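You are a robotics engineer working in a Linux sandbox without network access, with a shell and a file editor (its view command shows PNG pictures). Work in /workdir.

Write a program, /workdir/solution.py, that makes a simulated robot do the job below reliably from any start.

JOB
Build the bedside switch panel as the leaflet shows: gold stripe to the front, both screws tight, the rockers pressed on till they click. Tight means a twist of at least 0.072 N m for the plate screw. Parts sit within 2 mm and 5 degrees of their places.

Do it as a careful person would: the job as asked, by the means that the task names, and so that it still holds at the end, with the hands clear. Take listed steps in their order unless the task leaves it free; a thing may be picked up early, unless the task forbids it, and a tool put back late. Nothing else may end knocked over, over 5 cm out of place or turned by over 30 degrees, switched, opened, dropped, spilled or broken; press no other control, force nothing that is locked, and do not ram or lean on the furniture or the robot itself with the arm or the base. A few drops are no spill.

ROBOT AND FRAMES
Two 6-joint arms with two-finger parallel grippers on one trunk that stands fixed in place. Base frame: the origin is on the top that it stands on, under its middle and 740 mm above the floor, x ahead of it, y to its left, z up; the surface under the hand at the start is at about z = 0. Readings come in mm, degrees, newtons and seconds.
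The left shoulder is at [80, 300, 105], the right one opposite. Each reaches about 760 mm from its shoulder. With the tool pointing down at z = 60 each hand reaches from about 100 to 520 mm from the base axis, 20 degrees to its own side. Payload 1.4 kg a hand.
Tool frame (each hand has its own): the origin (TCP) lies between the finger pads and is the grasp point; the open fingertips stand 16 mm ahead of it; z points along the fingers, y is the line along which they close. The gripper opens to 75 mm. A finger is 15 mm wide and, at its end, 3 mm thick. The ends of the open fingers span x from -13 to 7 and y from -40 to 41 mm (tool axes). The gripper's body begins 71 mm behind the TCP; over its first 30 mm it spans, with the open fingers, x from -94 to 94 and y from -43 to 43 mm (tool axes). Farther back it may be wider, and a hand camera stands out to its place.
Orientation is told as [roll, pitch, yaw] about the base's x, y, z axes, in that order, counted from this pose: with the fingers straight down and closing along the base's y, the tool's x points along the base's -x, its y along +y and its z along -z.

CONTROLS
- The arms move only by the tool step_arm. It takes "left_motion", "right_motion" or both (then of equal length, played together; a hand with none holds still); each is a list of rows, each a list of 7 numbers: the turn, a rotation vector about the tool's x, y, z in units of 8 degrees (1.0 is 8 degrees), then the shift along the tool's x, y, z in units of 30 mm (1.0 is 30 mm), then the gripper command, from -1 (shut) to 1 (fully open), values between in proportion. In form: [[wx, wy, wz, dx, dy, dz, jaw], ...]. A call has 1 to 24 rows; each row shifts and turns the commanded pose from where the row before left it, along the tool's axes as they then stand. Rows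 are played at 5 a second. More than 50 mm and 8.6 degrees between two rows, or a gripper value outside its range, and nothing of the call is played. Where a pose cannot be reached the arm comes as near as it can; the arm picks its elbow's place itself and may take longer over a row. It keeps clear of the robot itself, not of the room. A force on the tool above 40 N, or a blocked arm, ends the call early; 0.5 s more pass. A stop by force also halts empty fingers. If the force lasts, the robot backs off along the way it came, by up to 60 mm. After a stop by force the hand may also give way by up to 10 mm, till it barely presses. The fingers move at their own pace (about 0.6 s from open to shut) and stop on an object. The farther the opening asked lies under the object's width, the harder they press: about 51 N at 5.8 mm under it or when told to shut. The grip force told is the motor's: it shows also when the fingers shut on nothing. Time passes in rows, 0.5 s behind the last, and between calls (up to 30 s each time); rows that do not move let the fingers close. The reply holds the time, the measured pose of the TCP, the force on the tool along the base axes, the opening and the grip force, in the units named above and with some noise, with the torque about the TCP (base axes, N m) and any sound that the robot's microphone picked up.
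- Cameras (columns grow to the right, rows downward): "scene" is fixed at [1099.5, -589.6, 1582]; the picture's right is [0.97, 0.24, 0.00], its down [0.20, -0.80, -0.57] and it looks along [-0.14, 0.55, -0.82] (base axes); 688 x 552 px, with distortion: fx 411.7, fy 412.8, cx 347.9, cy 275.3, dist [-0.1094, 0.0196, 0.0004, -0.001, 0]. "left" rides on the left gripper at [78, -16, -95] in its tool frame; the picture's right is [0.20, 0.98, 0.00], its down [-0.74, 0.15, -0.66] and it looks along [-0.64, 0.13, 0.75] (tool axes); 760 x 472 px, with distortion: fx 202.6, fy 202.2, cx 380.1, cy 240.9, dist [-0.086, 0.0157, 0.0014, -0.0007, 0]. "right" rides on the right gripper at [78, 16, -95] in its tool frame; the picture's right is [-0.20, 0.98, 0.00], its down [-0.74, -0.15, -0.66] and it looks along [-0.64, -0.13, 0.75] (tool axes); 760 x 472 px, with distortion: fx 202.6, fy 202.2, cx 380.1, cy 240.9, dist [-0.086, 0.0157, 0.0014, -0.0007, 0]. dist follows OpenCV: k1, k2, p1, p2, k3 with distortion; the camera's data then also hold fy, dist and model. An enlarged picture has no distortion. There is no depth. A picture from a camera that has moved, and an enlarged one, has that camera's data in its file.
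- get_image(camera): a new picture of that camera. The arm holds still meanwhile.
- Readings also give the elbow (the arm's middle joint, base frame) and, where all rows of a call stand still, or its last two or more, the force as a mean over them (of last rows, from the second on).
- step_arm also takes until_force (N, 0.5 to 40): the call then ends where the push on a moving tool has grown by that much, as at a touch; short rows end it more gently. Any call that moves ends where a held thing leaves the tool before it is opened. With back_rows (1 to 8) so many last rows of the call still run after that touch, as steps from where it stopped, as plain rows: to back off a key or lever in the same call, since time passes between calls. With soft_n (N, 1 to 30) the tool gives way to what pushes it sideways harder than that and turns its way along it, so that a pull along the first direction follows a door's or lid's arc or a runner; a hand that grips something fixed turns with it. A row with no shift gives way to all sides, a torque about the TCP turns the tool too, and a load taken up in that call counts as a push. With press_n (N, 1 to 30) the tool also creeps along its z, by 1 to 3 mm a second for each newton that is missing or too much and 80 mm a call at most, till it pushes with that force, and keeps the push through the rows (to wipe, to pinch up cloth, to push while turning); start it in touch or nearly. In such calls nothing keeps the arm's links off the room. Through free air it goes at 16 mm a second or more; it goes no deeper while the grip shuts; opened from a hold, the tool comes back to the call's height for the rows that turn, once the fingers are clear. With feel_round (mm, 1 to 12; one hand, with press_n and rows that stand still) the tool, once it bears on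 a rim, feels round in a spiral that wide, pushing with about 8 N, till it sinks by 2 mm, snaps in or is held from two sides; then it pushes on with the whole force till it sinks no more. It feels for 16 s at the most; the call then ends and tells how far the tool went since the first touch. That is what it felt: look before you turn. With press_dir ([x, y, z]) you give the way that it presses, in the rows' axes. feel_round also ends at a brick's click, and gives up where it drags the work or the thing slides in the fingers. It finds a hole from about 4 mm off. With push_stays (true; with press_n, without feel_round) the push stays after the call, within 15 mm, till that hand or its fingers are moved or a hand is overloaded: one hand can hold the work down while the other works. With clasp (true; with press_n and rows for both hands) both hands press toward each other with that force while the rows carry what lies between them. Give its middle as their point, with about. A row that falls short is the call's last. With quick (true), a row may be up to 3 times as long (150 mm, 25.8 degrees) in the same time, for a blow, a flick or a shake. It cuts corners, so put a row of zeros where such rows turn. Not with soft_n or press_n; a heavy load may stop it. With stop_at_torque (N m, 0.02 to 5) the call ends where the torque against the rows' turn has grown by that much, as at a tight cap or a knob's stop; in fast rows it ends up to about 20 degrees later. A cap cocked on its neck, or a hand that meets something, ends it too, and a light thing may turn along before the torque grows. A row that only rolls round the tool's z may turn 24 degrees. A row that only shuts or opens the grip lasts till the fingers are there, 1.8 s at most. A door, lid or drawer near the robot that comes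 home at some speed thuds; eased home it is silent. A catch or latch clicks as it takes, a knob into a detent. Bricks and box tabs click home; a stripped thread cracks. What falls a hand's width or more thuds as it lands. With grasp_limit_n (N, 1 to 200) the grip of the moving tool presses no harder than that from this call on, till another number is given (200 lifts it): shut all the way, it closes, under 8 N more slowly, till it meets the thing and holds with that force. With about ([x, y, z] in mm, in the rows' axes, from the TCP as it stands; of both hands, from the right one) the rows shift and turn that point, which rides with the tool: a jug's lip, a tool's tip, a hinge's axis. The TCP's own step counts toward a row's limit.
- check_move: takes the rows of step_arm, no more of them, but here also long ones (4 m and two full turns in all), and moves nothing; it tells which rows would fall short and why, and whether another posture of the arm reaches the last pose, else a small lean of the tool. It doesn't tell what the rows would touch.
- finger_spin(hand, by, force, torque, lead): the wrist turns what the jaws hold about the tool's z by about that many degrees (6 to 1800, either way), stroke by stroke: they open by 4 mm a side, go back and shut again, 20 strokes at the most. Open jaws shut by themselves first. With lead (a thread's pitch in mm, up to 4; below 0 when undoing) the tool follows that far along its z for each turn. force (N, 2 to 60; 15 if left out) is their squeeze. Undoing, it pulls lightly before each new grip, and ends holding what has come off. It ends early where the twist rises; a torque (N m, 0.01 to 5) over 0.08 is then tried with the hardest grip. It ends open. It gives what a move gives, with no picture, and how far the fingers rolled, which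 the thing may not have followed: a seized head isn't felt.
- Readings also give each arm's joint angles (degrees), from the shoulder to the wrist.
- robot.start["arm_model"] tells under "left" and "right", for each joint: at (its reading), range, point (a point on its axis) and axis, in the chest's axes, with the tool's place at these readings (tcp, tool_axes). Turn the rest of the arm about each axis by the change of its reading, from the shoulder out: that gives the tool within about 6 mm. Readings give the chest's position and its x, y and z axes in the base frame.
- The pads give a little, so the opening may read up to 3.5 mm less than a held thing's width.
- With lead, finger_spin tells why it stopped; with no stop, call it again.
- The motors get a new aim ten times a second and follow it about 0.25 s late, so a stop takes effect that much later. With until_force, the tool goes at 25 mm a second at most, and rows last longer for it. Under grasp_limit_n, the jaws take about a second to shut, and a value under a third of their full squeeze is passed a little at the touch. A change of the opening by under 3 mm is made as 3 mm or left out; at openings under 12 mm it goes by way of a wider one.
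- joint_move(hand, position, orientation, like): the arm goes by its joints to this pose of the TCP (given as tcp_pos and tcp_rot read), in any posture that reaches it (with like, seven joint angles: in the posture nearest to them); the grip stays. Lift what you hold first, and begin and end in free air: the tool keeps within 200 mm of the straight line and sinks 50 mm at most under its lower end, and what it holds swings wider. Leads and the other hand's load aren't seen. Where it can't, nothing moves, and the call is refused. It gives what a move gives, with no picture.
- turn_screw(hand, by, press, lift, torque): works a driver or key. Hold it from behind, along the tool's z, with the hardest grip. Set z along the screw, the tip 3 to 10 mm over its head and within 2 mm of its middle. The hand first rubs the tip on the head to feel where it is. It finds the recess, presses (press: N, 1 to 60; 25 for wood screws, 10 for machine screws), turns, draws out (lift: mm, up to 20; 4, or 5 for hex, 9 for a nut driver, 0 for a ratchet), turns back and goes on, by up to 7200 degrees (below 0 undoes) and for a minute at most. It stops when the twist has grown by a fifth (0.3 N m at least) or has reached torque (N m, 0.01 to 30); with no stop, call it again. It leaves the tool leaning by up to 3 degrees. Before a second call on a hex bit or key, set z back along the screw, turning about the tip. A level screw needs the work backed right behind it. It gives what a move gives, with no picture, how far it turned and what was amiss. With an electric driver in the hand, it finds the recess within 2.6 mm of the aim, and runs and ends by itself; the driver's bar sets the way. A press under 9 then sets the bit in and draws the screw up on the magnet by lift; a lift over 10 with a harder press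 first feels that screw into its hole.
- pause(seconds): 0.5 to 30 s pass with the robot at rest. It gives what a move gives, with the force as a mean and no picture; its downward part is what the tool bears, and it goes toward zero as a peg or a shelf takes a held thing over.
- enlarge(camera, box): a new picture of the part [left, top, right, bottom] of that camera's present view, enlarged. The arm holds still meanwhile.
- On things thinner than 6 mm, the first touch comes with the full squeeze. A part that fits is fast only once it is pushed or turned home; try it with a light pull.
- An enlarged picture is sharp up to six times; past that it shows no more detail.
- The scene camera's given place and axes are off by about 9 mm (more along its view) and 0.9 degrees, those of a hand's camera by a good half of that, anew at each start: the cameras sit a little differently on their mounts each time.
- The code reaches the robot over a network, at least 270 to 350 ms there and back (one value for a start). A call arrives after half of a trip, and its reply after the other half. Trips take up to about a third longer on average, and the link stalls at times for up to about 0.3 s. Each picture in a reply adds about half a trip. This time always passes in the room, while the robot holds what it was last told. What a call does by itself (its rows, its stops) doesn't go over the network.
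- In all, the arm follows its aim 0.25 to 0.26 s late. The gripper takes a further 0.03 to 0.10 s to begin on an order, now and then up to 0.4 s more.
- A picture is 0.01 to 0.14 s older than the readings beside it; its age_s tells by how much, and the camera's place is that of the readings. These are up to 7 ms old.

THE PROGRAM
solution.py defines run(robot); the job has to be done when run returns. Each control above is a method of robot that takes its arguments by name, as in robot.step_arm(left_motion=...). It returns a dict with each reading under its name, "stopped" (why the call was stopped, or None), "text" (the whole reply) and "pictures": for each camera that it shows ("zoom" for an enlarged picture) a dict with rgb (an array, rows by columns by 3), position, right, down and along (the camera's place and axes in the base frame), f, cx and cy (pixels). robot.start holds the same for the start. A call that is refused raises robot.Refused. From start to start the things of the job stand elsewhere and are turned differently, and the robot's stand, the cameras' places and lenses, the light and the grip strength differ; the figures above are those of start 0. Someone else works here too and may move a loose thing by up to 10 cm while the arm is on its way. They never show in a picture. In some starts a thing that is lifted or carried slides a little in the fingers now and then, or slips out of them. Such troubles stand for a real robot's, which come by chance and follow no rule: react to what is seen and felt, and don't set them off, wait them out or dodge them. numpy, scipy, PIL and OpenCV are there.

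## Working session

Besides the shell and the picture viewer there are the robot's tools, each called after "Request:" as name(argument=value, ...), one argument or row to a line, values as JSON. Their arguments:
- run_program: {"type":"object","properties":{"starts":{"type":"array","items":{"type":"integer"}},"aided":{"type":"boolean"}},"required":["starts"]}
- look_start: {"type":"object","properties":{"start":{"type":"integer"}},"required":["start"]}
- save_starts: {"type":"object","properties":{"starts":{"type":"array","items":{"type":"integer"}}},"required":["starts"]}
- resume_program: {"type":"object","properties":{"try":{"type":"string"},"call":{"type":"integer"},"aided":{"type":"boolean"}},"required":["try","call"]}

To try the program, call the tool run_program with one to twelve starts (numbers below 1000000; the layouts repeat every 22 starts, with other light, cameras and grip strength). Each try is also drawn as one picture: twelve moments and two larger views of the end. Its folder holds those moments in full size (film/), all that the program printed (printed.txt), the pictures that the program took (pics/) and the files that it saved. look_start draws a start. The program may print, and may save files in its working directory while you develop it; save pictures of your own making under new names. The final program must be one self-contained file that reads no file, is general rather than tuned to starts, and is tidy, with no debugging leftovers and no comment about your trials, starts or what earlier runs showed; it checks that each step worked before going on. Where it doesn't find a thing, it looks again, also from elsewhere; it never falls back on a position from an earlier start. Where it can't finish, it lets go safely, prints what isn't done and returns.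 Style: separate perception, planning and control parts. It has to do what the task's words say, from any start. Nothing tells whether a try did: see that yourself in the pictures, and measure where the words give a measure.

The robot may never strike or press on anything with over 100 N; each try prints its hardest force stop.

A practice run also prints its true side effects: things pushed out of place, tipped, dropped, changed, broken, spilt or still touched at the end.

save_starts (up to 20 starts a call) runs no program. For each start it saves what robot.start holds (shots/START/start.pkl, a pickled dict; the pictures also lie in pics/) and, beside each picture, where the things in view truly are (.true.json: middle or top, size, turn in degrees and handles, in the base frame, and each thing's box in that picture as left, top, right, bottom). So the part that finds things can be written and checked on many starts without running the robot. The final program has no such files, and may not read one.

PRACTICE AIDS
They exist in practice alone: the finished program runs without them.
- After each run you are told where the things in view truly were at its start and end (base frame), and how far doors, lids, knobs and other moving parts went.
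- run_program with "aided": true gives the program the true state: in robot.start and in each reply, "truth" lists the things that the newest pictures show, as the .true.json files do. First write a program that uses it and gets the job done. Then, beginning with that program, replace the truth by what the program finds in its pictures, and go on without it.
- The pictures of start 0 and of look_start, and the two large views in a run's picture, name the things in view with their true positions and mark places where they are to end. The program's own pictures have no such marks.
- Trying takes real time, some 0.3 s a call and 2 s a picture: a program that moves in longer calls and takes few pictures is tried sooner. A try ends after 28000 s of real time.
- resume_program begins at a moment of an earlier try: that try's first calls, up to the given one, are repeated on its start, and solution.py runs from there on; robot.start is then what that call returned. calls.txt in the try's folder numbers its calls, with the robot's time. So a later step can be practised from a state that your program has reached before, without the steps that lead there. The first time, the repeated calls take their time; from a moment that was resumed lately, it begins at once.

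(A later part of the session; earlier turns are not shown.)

```bash
cd /workdir && cat src/parts.py src/things.py src/calib.py
```

```text
# ======================================================================================
# The things of the job (origin in the middle of the underside, front toward -y)
# ======================================================================================

BOX_SIZE, WALL, FLOOR, LEDGE = np.array([269.0, 105.0, 47.0]), 3.8, 6.0, 39.8
GRID_TOP, COVER_TOP, FLANGE, MODULE_TOP = LEDGE + 5.0, 55.0, 15.6, 26.3
SLOTS = (-87.5, -62.5, -37.5, -12.5, 12.5, 37.5, 75.0)
SCREW_X, SCREW_LENGTH, SHANK, HEAD, BLOCK_TOP = 120.0, 25.0, 20.0, 4.2, 11.8
BLOCK_HOLES = ((-21.9, 0.0, 1.7), (21.9, 0.0, 1.7))
TRAY_HALF, TRAY_FLOOR, TRAY_RIM, BATTENS = np.array([140.0, 135.0]), 4.0, 9.0, 14.0
LEANING = pose((0, 0, 5.5), rot("x", 60))


def box_shape():
    x, y, z = BOX_SIZE / (2, 2, 1)
    s = Shape().block((-x, x), (-y, y), (0, z), fillet=0.3, corner=1.7, filled=False).cuboid((-x, x), (-y, y), (0, FLOOR))
    s.rim((WALL - x, x - WALL), (WALL - y, y - WALL), z, out=-1)
    s.rim((WALL - x, x - WALL), (WALL - y, y - WALL), FLOOR, out=0, weight=0.4)
    s.block((-29.5, 29.5), (-13.5, 13.5), (FLOOR, 10.6), corner=1.5, foot=1, filled=False)
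    s.rim((-26.5, 26.5), (-10.5, 10.5), 10.6, out=-1).rim((-26.5, 26.5), (-10.5, 10.5), FLOOR, out=0)
    for k in (-1, 1):
        s.cuboid((-x, x), (k * y, k * (y - WALL)), (0, z)).cuboid((k * x, k * (x - WALL)), (-y, y), (0, z))
        s.cuboid((-29.5, 29.5), (k * 10.5, k * 13.5), (FLOOR, 10.6)).cuboid((k * 26.5, k * 29.5), (-13.5, 13.5), (FLOOR, 10.6))
        s.block(sorted((k * 104, k * (x - 2))), (-30, 30), (FLOOR, LEDGE), foot=1)
        s.circle((k * SCREW_X, 0, LEDGE), 2.7, out=-1)
        s.rod(k * 110, 19, (LEDGE + 0.5, LEDGE + 5), 3).circle((k * 110, 19, 46.7), 1.5, out=1, count=8)
    return s


def grid_shape():
    s = Shape().block((-128, 128), (-30, 30), (0, 5), fillet=0.3, corner=2, foot=1, filled=False)
    bars = (-100, -75, -50, -25, 0, 25, 50, 100)
    for a, b in zip(bars, bars[1:]):
        s.rim((a + 1.25, b - 1.25), (-20.5, 20.5), 5, Z, -1).rim((a + 1.25, b - 1.25), (-20.5, 20.5), 0, -Z, -1)
    for a in bars[1:-1]:
        s.cuboid((a - 1.25, a + 1.25), (-20.5, 20.5), (0, 5))
    for k in (-1, 1):
        s.cuboid((-128, 128), (k * 20.5, k * 30), (0, 5)).cuboid((k * 98.75, k * 128), (-30, 30), (0, 5))
        s.circle((k * SCREW_X, 0, 5), 3.4, out=-1).circle((k * 110, 19, 5), 3.6, out=-1)
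    return s


def cover_shape():
    x, y = BOX_SIZE[:2] / 2
    s = Shape().block((-x, x), (-y, y), (0, 8), fillet=0.5, corner=3, foot=1, filled=False)
    s.rim((-100.75, 100.75), (-24.25, 24.25), 8, Z, -1).rim((-100.75, 100.75), (-24.25, 24.25), 0, -Z, -1)
    s.rim((-100.3, 100.3), (-42, -38), 8, out=0)
    for k in (-1, 1):
        s.cuboid((-x, x), (k * 24.25, k * y), (0, 8)).cuboid((k * 100.75, k * x), (-y, y), (0, 8))
        s.circle((k * SCREW_X, 0, 8), 3.4, out=-1)
    return s


def terminal_shape():
    s = Shape().block((-26, 26), (-10, 10), (0, 20), fillet=0.5, foot=1)
    for k in range(-2, 3):
        s.circle((10 * k, 0, 20.1), 2.8)
    return s


def module_shape(half):
    s = Shape().block((1.15 - half, half - 1.15), (-20.3, 20.3), (0, FLANGE), corner=0.5, foot=0.6)
    s.block((-half, half), (-28, 28), (FLANGE, FLANGE + 2), foot=1)
    return s.block((-half, half), (-23.6, 23.6), (FLANGE + 2, MODULE_TOP), fillet=1, foot=0.5)


def switch_shape():
    return module_shape(12.2).block((-5, 5), (-7.5, 7.5), (MODULE_TOP, 30.5), fillet=0.8, foot=1)


def jack_shape():
    s, mouth = module_shape(12.2), [(-6, 4.85), (6, 4.85), (6, -4.05), (3, -4.05), (3, -6.4), (-3, -6.4), (-3, -4.05), (-6, -4.05)]
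    for a, b in zip(mouth, mouth[1:] + mouth[:1]):
        s.line((*a, MODULE_TOP + 0.1), (*b, MODULE_TOP + 0.1), Z)
    return s


def socket_shape():
    s = module_shape(24.7).circle((0, 0, MODULE_TOP + 0.1), 19.5, weight=0.5, count=32)
    return s.circle((-9.5, 0, MODULE_TOP + 0.1), 2.6).circle((9.5, 0, MODULE_TOP + 0.1), 2.6)


def rocker_shape():
    return Shape().block((-11, 11), (-22, 22), (0, 11), fillet=1, foot=1)


def screw_shape():
    s = Shape().rod(0, 0, (1, SHANK - 1), 2.48).rod(0, 0, (SHANK + 0.3, SCREW_LENGTH - 1.2), HEAD, weight=2)
    return s.circle((0, 0, SHANK), HEAD, -Z, 1).circle((0, 0, SCREW_LENGTH), HEAD, Z, 1, fillet=1.35, count=24).circle((0, 0, 0), 2.48, -Z, 1, 0.5)


def block_shape():
    s = Shape().block((-36, 36), (-11, 11), (0, BLOCK_TOP), fillet=0.6, corner=2, foot=0.4)
    for x, y, _ in BLOCK_HOLES:
        s.circle((x, y, BLOCK_TOP), 2.9, out=-1)
    return s


def driver_shape():
    """The driver upright in its holder."""
    return Shape().block((-16.5, 16.5), (-16.5, 16.5), (0, 43), fillet=0.6, corner=2).rod(0, 0, (66, 128), 12.5)


def tray_shape():
    x, y = TRAY_HALF
    s = Shape().block((-x, x), (-y, y), (0, TRAY_RIM - 1), fillet=0.5, corner=9, foot=1, filled=False)
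    s.rim((5 - x, x - 5), (5 - y, y - 5), TRAY_RIM - 1, out=-1, weight=0.3, gap=8)
    for k in (-1, 1):
        s.cuboid((-x, x), (k * y, k * (y - 5)), (0, TRAY_RIM - 1)).cuboid((k * x, k * (x - 5)), (-y, y), (0, TRAY_RIM - 1))
    return s


def leaflet_shape():
    """The leaning leaflet with its two dark drawings; the origin lies under the middle of its lower edge."""
    board = Shape().rim((-210, 210), (0, 297), 0, out=0).cuboid((-210, 210), (0, 297), (-6, 0))
    board.rim((12.8, 188.4), (10.6, 78.2), 0, out=0, weight=2).rim((36, 165.6), (29.8, 59), 0, out=0, weight=2)
    drawing = [(-164, 39.4), (-52.8, 10.6), (-36.8, 41), (-37.2, 58.2), (-146.8, 85.8), (-163.2, 56.6)]
    for a, b in zip(drawing, drawing[1:] + drawing[:1]):
        board.line((*a, 0), (*b, 0), Z, weight=2)
    return Shape().add(board, LEANING)


def hand_shape(width):
    """The gripper in its tool frame: the fingers' edges, and solids for the fingers and the body."""
    s = Shape()
    for k in (-1, 1):
        def at(x, y, z):
            return np.array([x, k * (width / 2 + y), z])
        ridge = [at(6, 3.92, 12), at(6, 8.1, -11.6), at(6, 17.84, -35)]
        for a, b in zip(ridge, ridge[1:]):
            out = unit(np.cross(b - a, X))
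            s.line(a, b, X, unit(out * np.sign(out[1]) * k - 0.5 * X), 1.5)
        s.line(at(6.26, 0.6, 15.6), at(6.26, 2.0, 15.6), X, Z, weight=3)
        s.line(at(-8.6, 0.2, 13), at(-33, 1.0, -15), -k * Y, unit(np.array([-1, 0, 0.7])))
        s.line(at(4, 0.2, 15.9), at(-7.6, 0.2, 15.9), -k * Y, Z)
        levels = [[at(6, 0, z), at(6, y, z), at(x, 0, z), at(x, 2.5, z)] for x, y, z in FINGER]
        for a, b in zip(levels, levels[1:]):
            s.solid(a + b)
    return s.cuboid((-94, 6), (-48, 48), (-101, -70))


TIP = np.array([0.0, 0.0, 15.0])
FINGER = ((-7.5, 3.0, 15.7), (-30, 8.0, -12), (-74, 28.0, -58), (-88, 26.0, -70))


class Grip:
    """A way to hold a thing. The fingers close along its y (turn 0 or 180) or along its x (90 or 270) and
    lean about that line; their lowest corner is at `floor`, and the pads' middle over `centre`."""

    PAD = np.array([(x, 0, z) for z in np.arange(15.7, -9, -0.5) for x in np.arange(6, 0.815 * z - 20.3, -0.5)])

    def __init__(self, turn, lean, centre, width, floor, top):
        self.turn, self.lean, self.centre, self.width = turn, lean, np.array(centre, float), width
        R = rot("z", turn) @ rot("y", -lean) @ DOWN
        pad = self.PAD @ R.T
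        rise = floor - pad[:, 2].min()
        touch = pad[pad[:, 2] + rise <= top].mean(0)
        self.pose = pose((centre[0] - touch[0], centre[1] - touch[1], rise), R)
        self.cost = abs(lean) + (lean / 10) ** 2 + abs(centre[0]) / 8

    def squared(self, held):
        """A thing's pose in the tool's frame once the closing pads have squared and centred it."""
        at = (*self.centre, self.pose[2, 3] - 12)
        R = from_rotvec(np.degrees(np.cross(held[:3, :3] @ self.pose[:3, 1], Y))) @ held[:3, :3]
        return pose(apply(held, at) * (1, 0, 1) - R @ at, R)


def grips(turns, centres, width, floor, top, leans=range(-25, 41, 5)):
    return [Grip(t, a, c, width, floor, top) for t in turns for c in centres for a in leans]


ACROSS_Y, ACROSS_X, MIDDLE = (0, 180), (90, 270), [(0, 0)]


class Kind:
    """A sort of part: its edges, the blocks that it fills, its places in the box and the ways to hold it."""

    def __init__(self, name, shape, blocks, seats, ways, entry=0.0, symmetric=False, drop=0.0, plug=None):
        self.name, self.shape, self.blocks, self.grips = name, shape, blocks, ways
        self.seats = [pose(p) for p in seats]
        self.turns = (0, 180) if symmetric else (0,)
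        self.entry, self.drop, self.plug = entry, drop, plug
        self.low, self.high = np.min(blocks, (0, 2)), np.max(blocks, (0, 2))
        self.corners = np.array(list(itertools.product(*zip(self.low, self.high))))
        self.skin = np.array([p for xs, ys, zs in blocks for y in ys for p in spread((xs[0], y, zs[0]), (xs[1], y, zs[0]), 20)])

    def dipped(self, side):
        """The pose in which the lower corner on this side of the plug hangs low, just inside its opening."""
        if not side.any():
            return np.eye(4)
        corner = side * (*self.plug, 0)
        about_y, about_x = np.degrees((0.9, 1.1) / np.array(self.plug)) * side[:2]
        return pose(corner - 0.7 * side, rot("y", about_y) @ rot("x", -about_x)) @ pose(-corner)


def both(half):
    return -half, half


def frame_blocks(outer, inner, zs):
    (x, y), (u, v) = outer, inner
    return [(both(x), (-y, -v), zs), (both(x), (v, y), zs), ((-x, -u), both(y), zs), ((u, x), both(y), zs)]


def module_kind(name, shape, half, slots, symmetric, extra=()):
    blocks = [(both(half), both(28), (0, FLANGE + 2)), (both(half), both(23.5), (0, MODULE_TOP)), *extra]
    ways = grips(ACROSS_Y, MIDDLE, 47, FLANGE + 5, MODULE_TOP) + grips(ACROSS_X, MIDDLE, 2 * half, FLANGE + 5, MODULE_TOP)
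    return Kind(name, shape, blocks, [(x, 0, GRID_TOP - FLANGE) for x in slots], ways, FLANGE, symmetric, 9.0, (half - 1.15, 20.3))


TRAY, LEAFLET = tray_shape(), leaflet_shape()
BOX = Kind("box", box_shape(), frame_blocks(BOX_SIZE[:2] / 2, BOX_SIZE[:2] / 2 - WALL, (0, BOX_SIZE[2]))
           + [(both(134), both(52), (0, FLOOR)), ((-134, -104), both(30), (0, LEDGE)), ((104, 134), both(30), (0, LEDGE))], [],
           grips(ACROSS_Y, [(x, y) for x in range(-99, 100, 33) for y in both(50.6)], WALL, 24, 47, range(0, 41, 10)))
TERMINAL = Kind("terminal block", terminal_shape(), [(both(26), both(10), (0, 20))], [(0, 0, FLOOR)],
                grips(ACROSS_Y, MIDDLE, 20, 11, 20) + grips(ACROSS_X, MIDDLE, 52, 11, 20), 4.6, symmetric=True, plug=(26, 10))
GRID = Kind("grid frame", grid_shape(), frame_blocks((128, 30), (98.75, 20.5), (0, 5)), [(0, 0, LEDGE)],
            grips(ACROSS_Y, [(x, 0) for x in (0, -40, 40)], 60, -2, 5)
            + grips(ACROSS_X, [(x, 0) for x in (0, -25, 25, -50, 50)], 2.5, -1.5, 5), 7.2)
SWITCH = module_kind("switch module", switch_shape(), 12.2, SLOTS[:5], True, [(both(5), both(8), (0, 30.4))])
JACK = module_kind("telephone jack module", jack_shape(), 12.2, SLOTS[5:6], False)
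SOCKET = module_kind("socket module", socket_shape(), 24.7, SLOTS[6:], True)
COVER = Kind("cover plate", cover_shape(), frame_blocks(BOX_SIZE[:2] / 2, (100.75, 24.25), (0, 8)), [(0, 0, BOX_SIZE[2])],
             grips(ACROSS_Y, [(x, y) for x in (0, -40, 40) for y in both(38.4)], 28.3, 3.5, 8, range(-10, 21, 5)), 8.5, drop=7.0)
SCREW = Kind("screw", screw_shape(), [(both(3.5), both(3.5), (0, SCREW_LENGTH))], [(x, 0, COVER_TOP - SHANK) for x in both(SCREW_X)],
             grips((0,), MIDDLE, 2 * HEAD, SHANK, SCREW_LENGTH - 1, (0, 5, 10, 15, 20)), SHANK)
BLOCK = Kind("screw block", block_shape(), [(both(36), both(11), (0, BLOCK_TOP))], [], [], symmetric=True)
DRIVER = Kind("screwdriver", driver_shape(), [(both(17), both(17), (0, 44)), (both(15), both(15), (0, 135))], [], [], symmetric=True)
ROCKER = Kind("switch rocker", rocker_shape(), [(both(11), both(22), (0, 11))], [(x, 0, GRID_TOP - FLANGE + MODULE_TOP) for x in SLOTS[:5]],
              grips(ACROSS_Y, MIDDLE, 44, 3, 11) + grips(ACROSS_X, MIDDLE, 22, 5, 11), 4.2, symmetric=True, drop=2.0)


BIN = (150, 340), (75, 375), (0, 80)  # the corner beside the left tray, in that tray's frame


class Thing:
    """A part: its pose in the base frame while it is loose, or its seat in the box's frame once it is in."""

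    def __init__(self, kind, T):
        self.kind, self.pose, self.seat, self.key = kind, T, None, object()
        self.front_known = len(kind.turns) > 1


class Scene:
    """What is known of the table."""

    def __init__(self):
        self.box, self.leaflet, self.trays, self.things = None, None, {}, []
        self.racked, self.give = list(BLOCK_HOLES), 0.0

    def renew(self, kinds, found, held):
        """Replace the loose things of these kinds by those just found; a block keeps its ends apart."""
        for old, new in itertools.product(self.loose(BLOCK), found):
            if new.kind is BLOCK:
                new.pose = flat_pose(*new.pose[:3, 3], yaw_of(old.pose) + wrap(yaw_of(new.pose) - yaw_of(old.pose), 180))
        missing = {BLOCK, DRIVER} - {thing.kind for thing in found}
        self.things = [t for t in self.things if t.seat is not None or t is held or t.kind not in kinds or t.kind in missing] + found

    def pose_of(self, thing, box=None):
        return thing.pose if thing.seat is None else (self.box if box is None else box) @ thing.seat

    def surroundings(self, without=None):
        """Everything but the box and what is in it; the arm may come `give` nearer to the leaflet than it likes."""
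        board = both(210 - self.give), (0, 297 - self.give), (-6 - self.give, -self.give)
        found = Obstacles().add(self.leaflet @ LEANING, *board)
        for T in self.trays.values():
            for block in frame_blocks(TRAY_HALF, TRAY_HALF - 3, (0, TRAY_RIM)) + [(*map(both, TRAY_HALF), (0, TRAY_FLOOR))]:
                found.add(T, *block)
        if "left" in self.trays:
            found.add(self.trays["left"], *BIN)
        for block, hole in itertools.product(self.loose(BLOCK), self.racked):
            if hole is not without:
                found.add(block.pose @ pose(hole), *SCREW.blocks[0])
        for thing in self.things:
            if thing.seat is None and thing is not without:
                for block in thing.kind.blocks:
                    found.add(thing.pose, *block)
        return found

    def assembly(self, without=None):
        """The box and what is in it, in the box's frame."""
        found = Obstacles()
        for kind, T in [(BOX, np.eye(4))] + [(t.kind, t.seat) for t in self.things if t.seat is not None and t is not without]:
            for block in kind.blocks:
                found.add(T, *block)
        return found

    def assembly_shape(self, weights=None):
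        """The box and what is in it; `weights` says how much each kind's edges count."""
        shape = Shape()
        for kind, T in [(BOX, np.eye(4))] + [(t.kind, t.seat) for t in self.things if t.seat is not None]:
            shape.add(kind.shape, T, 1.0 if weights is None else weights.get(kind, 0.0))
        return shape

    def level_at(self, p):
        on_tray = any((np.abs(apply(inv(T), p)[:2]) < TRAY_HALF).all() for T in self.trays.values())
        return TRAY_FLOOR * on_tray

    def loose(self, kind):
        return [thing for thing in self.things if thing.kind is kind and thing.seat is None]

    def holds(self, kind):
        return [thing for thing in self.things if thing.kind is kind and thing.seat is not None]

    def obstacles(self, without=None):
        return self.surroundings(without).joined(self.assembly(without), self.box)


class Calibration:
    """What one arm's readings leave out: joint offsets, give and play, the seat of the base and of the camera."""

    # Rows: offsets (deg), give (deg per N m), play with the motor's push, play with gravity, base, camera.
    MEAN = np.array([[0, 0, 0, 0, 0, 0], [0, 0.05, 0.04, 0.35, 0.3, 0.02], [-0.18, -0.06, -0.01, -0.03, -0.07, -0.07],
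                     [0, 0, 0, 0.15, 0.12, 0.08], [0, 0, -1, 0, -0.8, 0], [0, 0, 0, 0, 0, 0]], float)
    SPREAD = np.array([[0.5, 0.6, 0.6, 3.0, 1.5, 2.0], [0.01, 0.02, 0.03, 0.12, 0.15, 0.1], [0.03] * 6,
                       [0.01, 0.01, 0.01, 0.15, 0.06, 0.05], [12, 5, 4, 0.2, 0.35, 0.05], [4, 4, 4, 0.6, 0.6, 0.6]])
    JITTER = np.array([0.07, 0.03, 0.03, 0.07, 0.05, 0.05])

    def __init__(self, kinematics, mount):
        self.kinematics, self.mount = kinematics, mount
        self.values = self.MEAN.copy()
        self.covariance = np.diag(self.SPREAD.ravel() ** 2)

    def terms(self, q, lag):
        load = self.kinematics.gravity(q)
        return np.array([np.ones(6), load, np.tanh(lag / 0.2), np.tanh(load / 0.05)])

    def error(self, q, lag):
        """True joint angles less the read ones; lag is how far the command leads each joint."""
        return (self.terms(q, lag) * self.values[:4]).sum(0)

    @property
    def seat(self):
        foot = pose(self.kinematics.base)
        return foot @ from_twist(self.values[4]) @ inv(foot)

    @property
    def lens(self):
        """The camera's pose in the tool's frame."""
        return self.mount @ from_twist(self.values[5])

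    def tool(self, q, lag=np.zeros(6)):
        return self.seat @ self.kinematics.forward(q + self.error(q, lag))

    def joints(self, T):
        """The joint readings that put the tool truly at T."""
        q = self.kinematics.inverse(inv(self.seat) @ T)[0]
        return q - self.error(q - self.values[0], np.zeros(6))

    def slopes(self, q, lag, point):
        """How a point that rides with the camera moves and turns with each of the 36 values."""
        terms, seat = self.terms(q, lag), self.seat
        pivots, axes, tool = self.kinematics.frames(q + (terms * self.values[:4]).sum(0))
        camera = seat @ tool @ self.lens
        joints = turning(apply(seat, pivots), axes @ seat[:3, :3].T, point)
        return np.hstack([joints * t for t in terms] + [moving(pose(self.kinematics.base), point), moving(camera, point)])

    def doubt(self, q, lag, point):
        """Covariance of the pose of a thing at this point, as the camera would see it."""
        J = self.slopes(q, lag, point)
        return J @ self.covariance @ J.T + (J[:, :6] * self.JITTER ** 2) @ J[:, :6].T


def turning(pivots, axes, point):
    """Shift and turn (6 x n) at a point for one degree about each axis."""
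    return np.hstack([np.cross(axes, point - pivots) * np.pi / 180, axes]).T


def moving(T, point):
    """Shift and turn (6 x 6) at a point for a millimetre along, and a degree about, each axis of T."""
    return np.hstack([np.vstack([T[:3, :3], np.zeros((3, 3))]), turning(T[:3, 3], T[:3, :3].T, point)])


class Survey:
    """Adjusts an arm's calibration, and the places of the things it has seen, to all of its sightings."""

    FLOOR = np.diag([0.2, 0.2, 0.2, 0.06, 0.06, 0.04]) ** 2
    LEVEL = np.array([300.0, 300.0, 0.15, 0.05, 0.05, 100.0])

    def __init__(self, calibration):
        self.calibration = calibration
        self.places, self.firsts, self.sightings, self.grips = {}, {}, [], []

    def add(self, key, level, shot, fit):
        """A thing that lies flat at this level, and has not moved since it got this key, was fitted in a shot."""
        if key not in self.places:
            self.places[key] = self.firsts[key] = flat_pose(*fit.pose[:2, 3], level, yaw_of(fit.pose))
        self.sightings.append((key, shot.q, shot.lag, inv(shot.camera) @ fit.pose, fit.covariance))

    def forget(self, key):
        self.sightings = [sighting for sighting in self.sightings if sighting[0] != key]
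        del self.places[key]

    def add_fingers(self, lens, fit):
        """The fingers were fitted in the tool's frame, with the camera taken to sit at `lens`."""
        self.grips.append((inv(lens) @ fit.pose, fit.covariance + np.diag([0.3, 0.15, 0.3, 0.15, 0.3, 0.2]) ** 2))

    def adjust(self, rounds=3):
        c, keys = self.calibration, list(self.places)
        size = 36 + 6 * len(keys)
        for _ in range(rounds):
            weights = np.r_[c.SPREAD.ravel(), np.tile(self.LEVEL, len(keys))] ** -2.0
            away = np.concatenate([(c.values - c.MEAN).ravel()] + [difference(self.places[k], self.firsts[k]) for k in keys])
            normal, pull = np.diag(weights), -weights * away
            for columns, J, misfit, covariance in self.equations(keys):
                W = np.linalg.inv(covariance)
                W /= max(1.0, np.sqrt(misfit @ W @ misfit / 16.0))
                normal[np.ix_(columns, columns)] += J.T @ W @ J
                pull[columns] -= J.T @ W @ misfit
            covariance = np.linalg.solve(normal, np.eye(size))
            step = covariance @ pull
            c.values, c.covariance = c.values + step[:36].reshape(6, 6), covariance[:36, :36]
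            for i, key in enumerate(keys):
                self.places[key] = nudged(self.places[key], step[36 + 6 * i:42 + 6 * i])

    def equations(self, keys):
        c = self.calibration
        home = np.array([0.0, 25.0, 76.0, 79.0, 90.0, 0.0])
        at = c.tool(home)[:3, 3]
        yield np.arange(30), c.slopes(home, np.zeros(6), at)[:3, :30], at - c.kinematics.forward(home)[:3, 3], 9.0 * np.eye(3)
        for seen, covariance in self.grips:
            yield np.arange(30, 36), moving(c.lens, np.zeros(3)), twist(c.lens @ seen), covariance
        for key, q, lag, seen, covariance in self.sightings:
            T = c.tool(q, lag) @ c.lens @ seen
            J = c.slopes(q, lag, T[:3, 3])
            columns = np.r_[:36, 36 + 6 * keys.index(key) + np.arange(6)]
            noise = 2 * covariance + self.FLOOR + (J[:, :6] * c.JITTER ** 2) @ J[:, :6].T
            yield columns, np.hstack([J, -np.eye(6)]), difference(T, self.places[key]), noise


def spot(calibration, shot, shape, guess, shift, turn, others=()):
    """Fit a thing that lies flat within about `shift` mm and `turn` degrees of the guess."""
    doubt = calibration.doubt(shot.q, shot.lag, guess[:3, 3]) + np.diag([shift, shift, 0.5, 0.1, 0.1, turn]) ** 2
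    reach = np.sqrt(np.diag(doubt)) * 1.4
    pic = shot.pictures[0]
    step = max(1.0, reach[0] / 9, 2.0 * np.linalg.norm(guess[:3, 3] - pic.pose[:3, 3]) / pic.focal[0])
    swing = min(2.5, np.degrees(step / min(np.abs(shape.corners[:, :2]).max(), 100)))
    offsets = lattice(x=(reach[0], step), y=(reach[1], step), z=(reach[2] - step / 2, 1.3 * step), yaw=(reach[5] - swing / 2, swing))
    return locate(shape, guess, shot.pictures, offsets, step, doubt, others)


def spot_held(shot, shape, tool, held, shift):
    """Fit a thing between the fingers, where it may have slid by about `shift` mm or swung round the pads."""
    shape, frame = Shape().add(shape, held), np.kron(np.eye(2), tool[:3, :3])

    def fitted(swing, rock):
        offsets = lattice(x=(shift, 1), y=(shift, 1), z=(shift, 1), pitch=(swing - 1, 2.5)) @ frame.T
        doubt = np.array([shift, 0.7 * shift, shift, rock, swing, rock])
        return locate(shape, tool, shot.pictures, offsets, 1.0, frame @ np.diag(doubt ** 2) @ frame.T)

    fit = fitted(max(1.5 * shift, 3.0), 1.5)
    if np.ptp(shape.corners, axis=0).max() < 100:
        firm = fitted(0.04, 0.04)
        if abs(twist(inv(tool) @ fit.pose)[4]) < 2.5 and firm.support > fit.support - 0.1 or firm.support > fit.support:
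            fit = firm
    fit.pose = fit.pose @ held
    return fit
```

```bash
cd /workdir && cat src/arm.py src/bench.py
```

```text
# ======================================================================================
# Control: one arm with its camera
# ======================================================================================


class Trouble(Exception):
    """A step did not go as it should."""


class Shot:
    """Pictures taken from one posture of an arm."""

    def __init__(self, q, lag, pictures):
        self.q, self.lag, self.pictures, self.camera = q, lag, pictures, None


class Arm:
    """Moves in true poses: it allows for the calibration and leads each joint through its friction."""

    FRICTION = np.array([0.42, 1.5, 0.9, 0.9, 0.9, 0.9])
    STIFFNESS = np.radians([80.0, 80.0, 80.0, 10.0, 10.0, 10.0])
    LEAST_STEP = np.array([0.08, 0.08, 0.15, 0.05, 0.07, 0.12])

    def __init__(self, robot, side):
        self.robot, self.side = robot, side
        self.kinematics = Kinematics(side)
        self.body = Body(self.kinematics)
        self.note(robot.start)
        self.frame = Picture(robot.start["pictures"][side])
        self.calibration = Calibration(self.kinematics, inv(self.kinematics.forward(self.q)) @ self.frame.told)
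        self.survey = Survey(self.calibration)
        self.command, self.in_step, self.opening = self.q, False, self.width
        self.leads = np.array([-self.FRICTION, self.FRICTION])
        self.held, self.load, self.strain = None, NO_LOAD, np.zeros(6)

    def note(self, reply):
        def reading(name):
            return reply[f"{self.side}_{name}"]
        self.q = self.kinematics.inverse(reading_pose(reading("tcp_pos"), reading("tcp_rot")))[0]
        self.width, self.force = reading("width"), np.array(reading("wrist_force"))
        self.stopped, self.text = reply.get("stopped"), reply.get("text", "")

    @property
    def lag(self):
        return self.command - self.q

    @property
    def tool(self):
        return self.calibration.tool(self.q, self.lag)

    def room(self, q, obstacles, width, load=None):
        """The arm's clearance at these joint readings."""
        true = q + self.calibration.error(q, np.zeros(6))
        return self.body.clearance(true, width, obstacles, self.load if load is None else load, self.calibration.seat)

    def reaches(self, T, obstacles, width, rise=0.0, spare=0.0, load=None):
        """Whether the tool can stand at T, and `rise` above it, with some room to spare."""
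        back, offsets = inv(self.calibration.seat), self.calibration.values[0]
        postures = []
        for dz in {0.0, rise}:
            q, left = self.kinematics.inverse(back @ shifted(T, (0, 0, dz)))
            low, high = Kinematics.LOW + np.maximum(offsets, 0), Kinematics.HIGH + np.minimum(offsets, 0)
            if min((q - low).min(), (high - q).min(), (left - 8.0) * 0.7) < 2.0 + spare:
                return False
            postures.append(q)
        load = self.load if load is None else load
        return all(self.body.clearance(q, width, obstacles, load, self.calibration.seat) > spare for q in postures)

    # ---- pictures

    def aim(self, shot):
        """Place a shot's pictures by the present calibration."""
        tool = self.calibration.tool(shot.q, shot.lag)
        shot.camera = tool @ self.calibration.lens
        for picture in shot.pictures:
            picture.pose, picture.hidden_by = shot.camera, [(hand_shape(max(self.width, 0)), tool)]
        return shot

    def look(self, *regions):
        """One picture for each region: an enlargement round its points, or the whole view for None."""
        pictures = []
        self.frame.pose = self.tool @ self.calibration.lens
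        for points in regions:
            if points is None:
                data = self.robot.get_image(camera=self.side)["pictures"][self.side]
            else:
                uv = self.frame.project(points)
                low = np.clip(uv.min(0) - 3, 0, self.frame.size - 40)
                high = np.clip(uv.max(0) + 3, low + 40, self.frame.size)
                data = self.robot.enlarge(camera=self.side, box=[int(v) for v in (*low, *high)])["pictures"]["zoom"]
            pictures.append(Picture(data))
        self.q = self.kinematics.inverse(pictures[-1].told @ inv(self.calibration.mount))[0]
        return self.aim(Shot(self.q, self.lag, pictures))

    # ---- commands

    def resume(self):
        """Make the commanded pose known again; the hand must be in free air."""
        if not self.in_step:
            T = self.kinematics.forward(self.q)
            self.command = self.q
            self.note(self.robot.joint_move(hand=self.side, position=T[:3, 3].tolist(),
                                            orientation=reading_angles(T).tolist()))
            self.in_step = True

    def send(self, commands, **options):
        """Play commanded joint angles, one row each or as many as their step needs. False if it was stopped."""
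        rows, last = [], self.command
        for q in commands:
            a, b = self.kinematics.forward(last), self.kinematics.forward(q)
            v = twist(inv(a) @ b)
            count = int(max(np.linalg.norm(v[:3]) / 46, np.linalg.norm(v[3:]) / 8.2)) + 1
            for i in range(count):
                v = twist(inv(blend(a, b, i / count)) @ blend(a, b, (i + 1) / count))
                rows.append([*(v[3:] / 8).tolist(), *(v[:3] / 30).tolist(), float(np.clip(self.opening / 37.5 - 1, -1, 1))])
            last = q
        for part in np.array_split(np.array(rows), -(-len(rows) // 24)):
            self.note(self.robot.step_arm(**{f"{self.side}_motion": part.tolist()}, **options))
            if self.stopped:
                self.command, self.strain, self.in_step = self.q, np.zeros(6), False
                return False
        self.command = last
        return True

    def drive(self, path, speed, strains=None, **options):
        """Follow joint angles at about `speed` mm a row, slowing toward the end; `strains` lead them against a load."""
        loaded = strains is not None
        strains = np.broadcast_to(strains if loaded else 0.0, np.shape(path))
        path, strains = np.vstack([self.q, path]), np.vstack([strains[:1], strains])
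        length = row_cost(self.kinematics, path)
        marks, step = [length[-1]], min(speed, 2.0)
        while marks[-1] > step:
            marks.append(marks[-1] - step)
            step = min(speed, 2.2 * step, max(marks[-1] / 1.6, 6.0))
        lead = np.clip(self.lag - self.strain, *self.leads)
        at, commands, run, before = self.q.copy(), [], np.zeros(6), self.strain
        for i, mark in enumerate(marks[::-1]):
            q = np.array([np.interp(mark, length, column) for column in path.T])
            step = (q - at) * (np.abs(q - at) > self.LEAST_STEP)
            lead = np.where(step == 0, lead, self.leads[(step > 0) * 1, range(6)])
            run = np.where(step * run < 0, step, run + step)
            at = np.where(np.abs(run) > self.LEAST_STEP, q, at)
            self.strain = np.array([np.interp(mark, length, column) for column in strains.T])
            fading = max(0.0, 1 - (i + 1) / min(3, len(marks)))
            commands.append(np.clip(at + lead + self.strain + fading * (before - self.strain), Kinematics.LOW - 1, Kinematics.HIGH + 1))
        done = self.send(commands + commands[-1:], **options)
        for j in np.flatnonzero((done and not loaded) & (np.abs(run) > 1.5) & (np.abs(self.lag - lead) < 0.6)):
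            self.leads[int(run[j] > 0), j] += 0.25 * (self.lag[j] - lead[j])
        return done

    def travel(self, T, obstacles, speed=36.0):
        """Go to a pose through free air."""
        self.resume()
        way = find_way(self.q, self.calibration.joints(T), lambda q: self.room(q, obstacles, max(self.width, self.opening)))
        if way is None:
            raise Trouble(f"the {self.side} arm has no free way")
        if not self.drive(way, speed):
            raise Trouble(f"the {self.side} arm {self.stopped}")

    def glide(self, T, speed=8.0, push=None, **options):
        """Go straight to a pose; `push` is a force to give on the way and the point of the tool that gives it."""
        here = self.calibration.tool(self.q)
        count = int(np.linalg.norm(T[:3, 3] - here[:3, 3]) / 8) + 2
        way = np.array([self.calibration.joints(blend(here, T, t)) for t in np.linspace(0, 1, count)])
        return self.drive(way[1:], speed, push and [self.bias(*push, q) for q in way[1:]], **options)

    def land(self, T, start, point, within):
        """Go from `start` to a pose in free air, and over again till a point of the tool is this close (sideways, in height)."""
        aim = T
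        for attempt in range(4):
            self.glide(start, 12)
            self.glide(aim, 6)
            miss = self.miss(T, point)[:3]
            self.robot.note('land', miss=miss)
            if np.hypot(*miss[:2]) < within[0] + 0.3 * attempt and abs(miss[2]) < within[1] + 0.3 * attempt:
                break
            aim = shifted(aim, 0.7 * miss)

    def miss(self, T, point):
        """Shift of a point of the tool, and turn, that are still to go."""
        here = self.tool
        return np.r_[apply(T, point) - apply(here, point), rotvec(T[:3, :3] @ here[:3, :3].T)]

    def jacobian(self, point, q=None):
        q = self.q if q is None else q
        pivots, axes, tool = self.kinematics.frames(q + self.calibration.error(q, self.lag))
        return turning(pivots, axes, apply(tool, point))

    def bias(self, load, point, q=None):
        """How far the command must lead the joints for a point of the tool to give this force (and moment, N mm)."""
        J = self.jacobian(point, q)
        return (J[:3] * 180 / np.pi).T @ load[:3] / 1000 / self.STIFFNESS + J[3:len(load)].T @ load[3:] / 1000 / self.STIFFNESS

    def give(self, direction):
        """Millimetres that the fingertips give way along a direction for each newton."""
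        return direction @ self.jacobian(TIP)[:3] @ self.bias(direction, TIP)

    def bear(self, forces, point):
        """Give these forces, one a row, with a point of the tool that is in touch or nearly."""
        strains = [self.bias(np.array(force, float), point) for force in forces]
        leads = [np.where(s > 0, self.leads[1], -self.leads[0]) * np.tanh(s / 0.7) for s in strains]
        self.strain = strains[-1]
        return self.send([self.q + s + lead for s, lead in zip(strains, leads)])

    def fingers(self, opening, **options):
        self.opening = opening
        return self.send([self.command] * 2, **options)


# ======================================================================================
# Control: looking at things and pushing the box
# ======================================================================================


class Bench:
    """Both arms and the table."""

    REST = np.array([-4.0, 8.0, 78.0, 72.0, 90.0, 0.0])

    def __init__(self, robot):
        self.robot, self.scene, self.yard = robot, Scene(), None
        self.arms = self.left, self.right = Arm(robot, "left"), Arm(robot, "right")
        self.active, self.box_moves, self.friction, self.leaflets = None, 0, Pushes.DRAG, {}

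    def use(self, arm):
        """Clear the table for this arm."""
        if self.active not in (None, arm):
            self.park(self.active)
        self.active, self.scene.leaflet = arm, self.leaflets[arm.side]
        return arm

    def park(self, arm):
        arm.travel(arm.calibration.tool(self.REST), self.scene.obstacles())

    def face(self, arm, points, distances, skip=0):
        """Take the hand to where its camera sees these points well."""
        obstacles = self.scene.obstacles()
        for T in viewpoints(arm.calibration, arm.frame, arm.q, points, distances):
            if arm.reaches(T, obstacles, max(arm.width, arm.opening), spare=6):
                skip -= 1
                if skip < 0:
                    return arm.travel(T, obstacles)
        raise Trouble("there is no place to look from")

    def see_box(self, arm, shift, turn, guesses=()):
        """Find the box again, up to `shift` mm and `turn` degrees from where it is thought to be or from other guesses."""
        scene, shape = self.scene, self.scene.assembly_shape()
        rim = apply(scene.box, [(x, y, 40) for x in np.linspace(-140, 140, 7) for y in both(56)])
        for attempt in range(3):
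            self.face(arm, rim, (190, 240, 300), skip=8 * attempt)
            shot = arm.look(None)
            offsets = lattice(x=(shift, 3), y=(shift, 3), z=(3, 3), yaw=(turn, 1.5))
            for guess in (scene.box, *guesses):
                fit = locate(shape, guess, shot.pictures, offsets, 2.5, [shift, shift, 3, 0.7, 0.7, turn])
                self.robot.note('box', guess=scene.box, fit=fit.pose, support=fit.support, amount=fit.amount)
                if fit.support > 0.55 and fit.amount > 40:
                    key = ("box", self.box_moves)
                    arm.survey.add(key, 0.0, shot, fit)
                    arm.survey.adjust()
                    scene.box = flat_pose(*arm.survey.places[key][:2, 3], 0, yaw_of(arm.survey.places[key]))
                    return
            shift, turn = 1.5 * shift, 1.5 * turn
        raise Trouble("the box is not where it was")

    def push(self, push):
        """Make one push and see what came of it; False if no arm can make it."""
        scene, pushes = self.scene, self.yard.pushes
        length, first = pushes.length[push], scene.box
        last = placed(carried(state_of(first), pushes.result[push]))
        before, around, assembly = scene.obstacles(), scene.surroundings(), scene.assembly()
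        for arm, way, normals in self.yard.strokes(push):
            start = shifted(way[0], -8 * normals[0])
            later = around.joined(assembly, shifted(last, 5 * normals[-1]))
            if arm.reaches(start, before, 0, rise=30, spare=1) and arm.reaches(way[-1], later, 0, rise=30):
                break
        else:
            return False
        self.use(arm).opening = 0
        arm.travel(shifted(start, 30 * Z), before)
        arm.glide(start, 14)
        self.box_moves += 1
        share = 1 / np.hypot(1, pushes.lever[push] / pushes.SPIN)
        force, done = 0.8 * self.friction * share, 0
        log = []
        for stop in ((3, 6) if length > 50 else (6,)) + (6, 6):
            path = [arm.calibration.joints(T) for T in way[min(done, stop):stop + 1]]
            if not arm.drive(path, 10, [arm.bias(force * normals[stop], TIP, q) for q in path]):
                break
            short, done = arm.miss(way[stop], TIP)[:3] @ normals[stop], stop + 1
            log.append((stop / 6, arm.tool, arm.lag, arm.force, force, short))
            force = np.clip(force + 0.9 * short / arm.give(normals[stop]), 0, 20)
            if stop == 6 and short < 2.5:
                self.friction += 0.4 * (force / share - self.friction)
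                break
        reached = arm.tool
        away = shifted(pose(reached[:3, 3], way[-1][:3, :3]), -8 * normals[-1])
        arm.glide(away, 12)
        arm.glide(shifted(away, 30 * Z), 20)
        self.robot.note('push', before=first, after=last, touch=way[0], end=way[-1], reached=reached, push=push, side=arm.side, log=log,
                        point=pushes.point[push], normal=pushes.normal[push], way=pushes.normal[push], length=length)
        scene.box = last
        self.see_box(arm, 10 + 0.12 * length, 4 + 0.05 * length, [blend(first, last, t) for t in (0.66, 0.33, 0)])
        return True

    def drag(self, station):
        """Pinch a wall of the open box and draw it toward a station, as far as one grip allows."""
        scene, opening = self.scene, WALL + 12
        route = self.yard.route(state_of(scene.box), station.state)
        arm, grip, count = self.yard.hold_for(route, opening)
        if arm is None:
            return False
        self.use(arm).opening = opening
        arm.travel(shifted(scene.box @ grip.pose, 35 * Z), scene.obstacles())
        arm.glide(scene.box @ grip.pose, 12)
        arm.fingers(0, grasp_limit_n=200)
        self.box_moves += 1
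        held = inv(arm.tool) @ scene.box
        log = [];first=scene.box
        stops = [*range(5, count - 3, 8), count - 1]
        for begin, end in zip([0] + stops + stops[-1:] * 2, stops + stops[-1:] * 2):
            state = state_of(arm.tool @ held)
            if begin == end and np.linalg.norm(wrap(route[end] - state) * (1, 1, 2)) < 5:
                break
            states = np.vstack([state, route[min(begin + 1, end):end + 1]])
            path = [arm.calibration.joints(placed(s) @ inv(held)) for s in states[1:]]
            loads = [friction(a, b) for a, b in zip(states, states[1:])]
            strains = [arm.bias(self.friction * load, held[:3, 3], q) for load, q in zip(loads, path)]
            if not arm.drive(path, 10, strains):
                break
            short = wrap(route[end] - state_of(arm.tool @ held))
            gives = arm.jacobian(held[:3, 3]) @ arm.bias(loads[-1], held[:3, 3])
            work = loads[-1][[0, 1, 5]] * (1, 1, np.pi / 180)
            self.friction = np.clip(self.friction + 0.6 * (work @ short) / (work @ gives[[0, 1, 5]]), 3, 20)
            log.append((begin, end, short, self.friction, arm.width, arm.lag, arm.force, arm.tool @ held))
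        scene.box = placed(state_of(arm.tool @ held))
        arm.glide(arm.tool)
        arm.fingers(opening)
        arm.glide(shifted(arm.tool, 35 * Z), 15)
        self.robot.note('drag', before=first, after=scene.box, goal=route[count - 1], side=arm.side, log=log, grip=(grip.turn, grip.lean, grip.centre), count=(count, len(route)))
        self.see_box(arm, 18, 9)
        return True

    def move_box(self, station):
        barred, pushes = [], self.yard.pushes
        for _ in range(40):
            state = state_of(self.scene.box)
            if station.miss(state) < 1:
                return
            if self.scene.holds(COVER) or not self.drag(station):
                push, _ = self.yard.plan(state, station.miss, barred)
                if push is None:
                    break
                alike = (pushes.point == pushes.point[push]).all(1) & (pushes.length >= pushes.length[push])
                barred = [] if self.push(push) else barred + list(np.flatnonzero(alike))
        raise Trouble("the box can't be brought to where it is needed")
```

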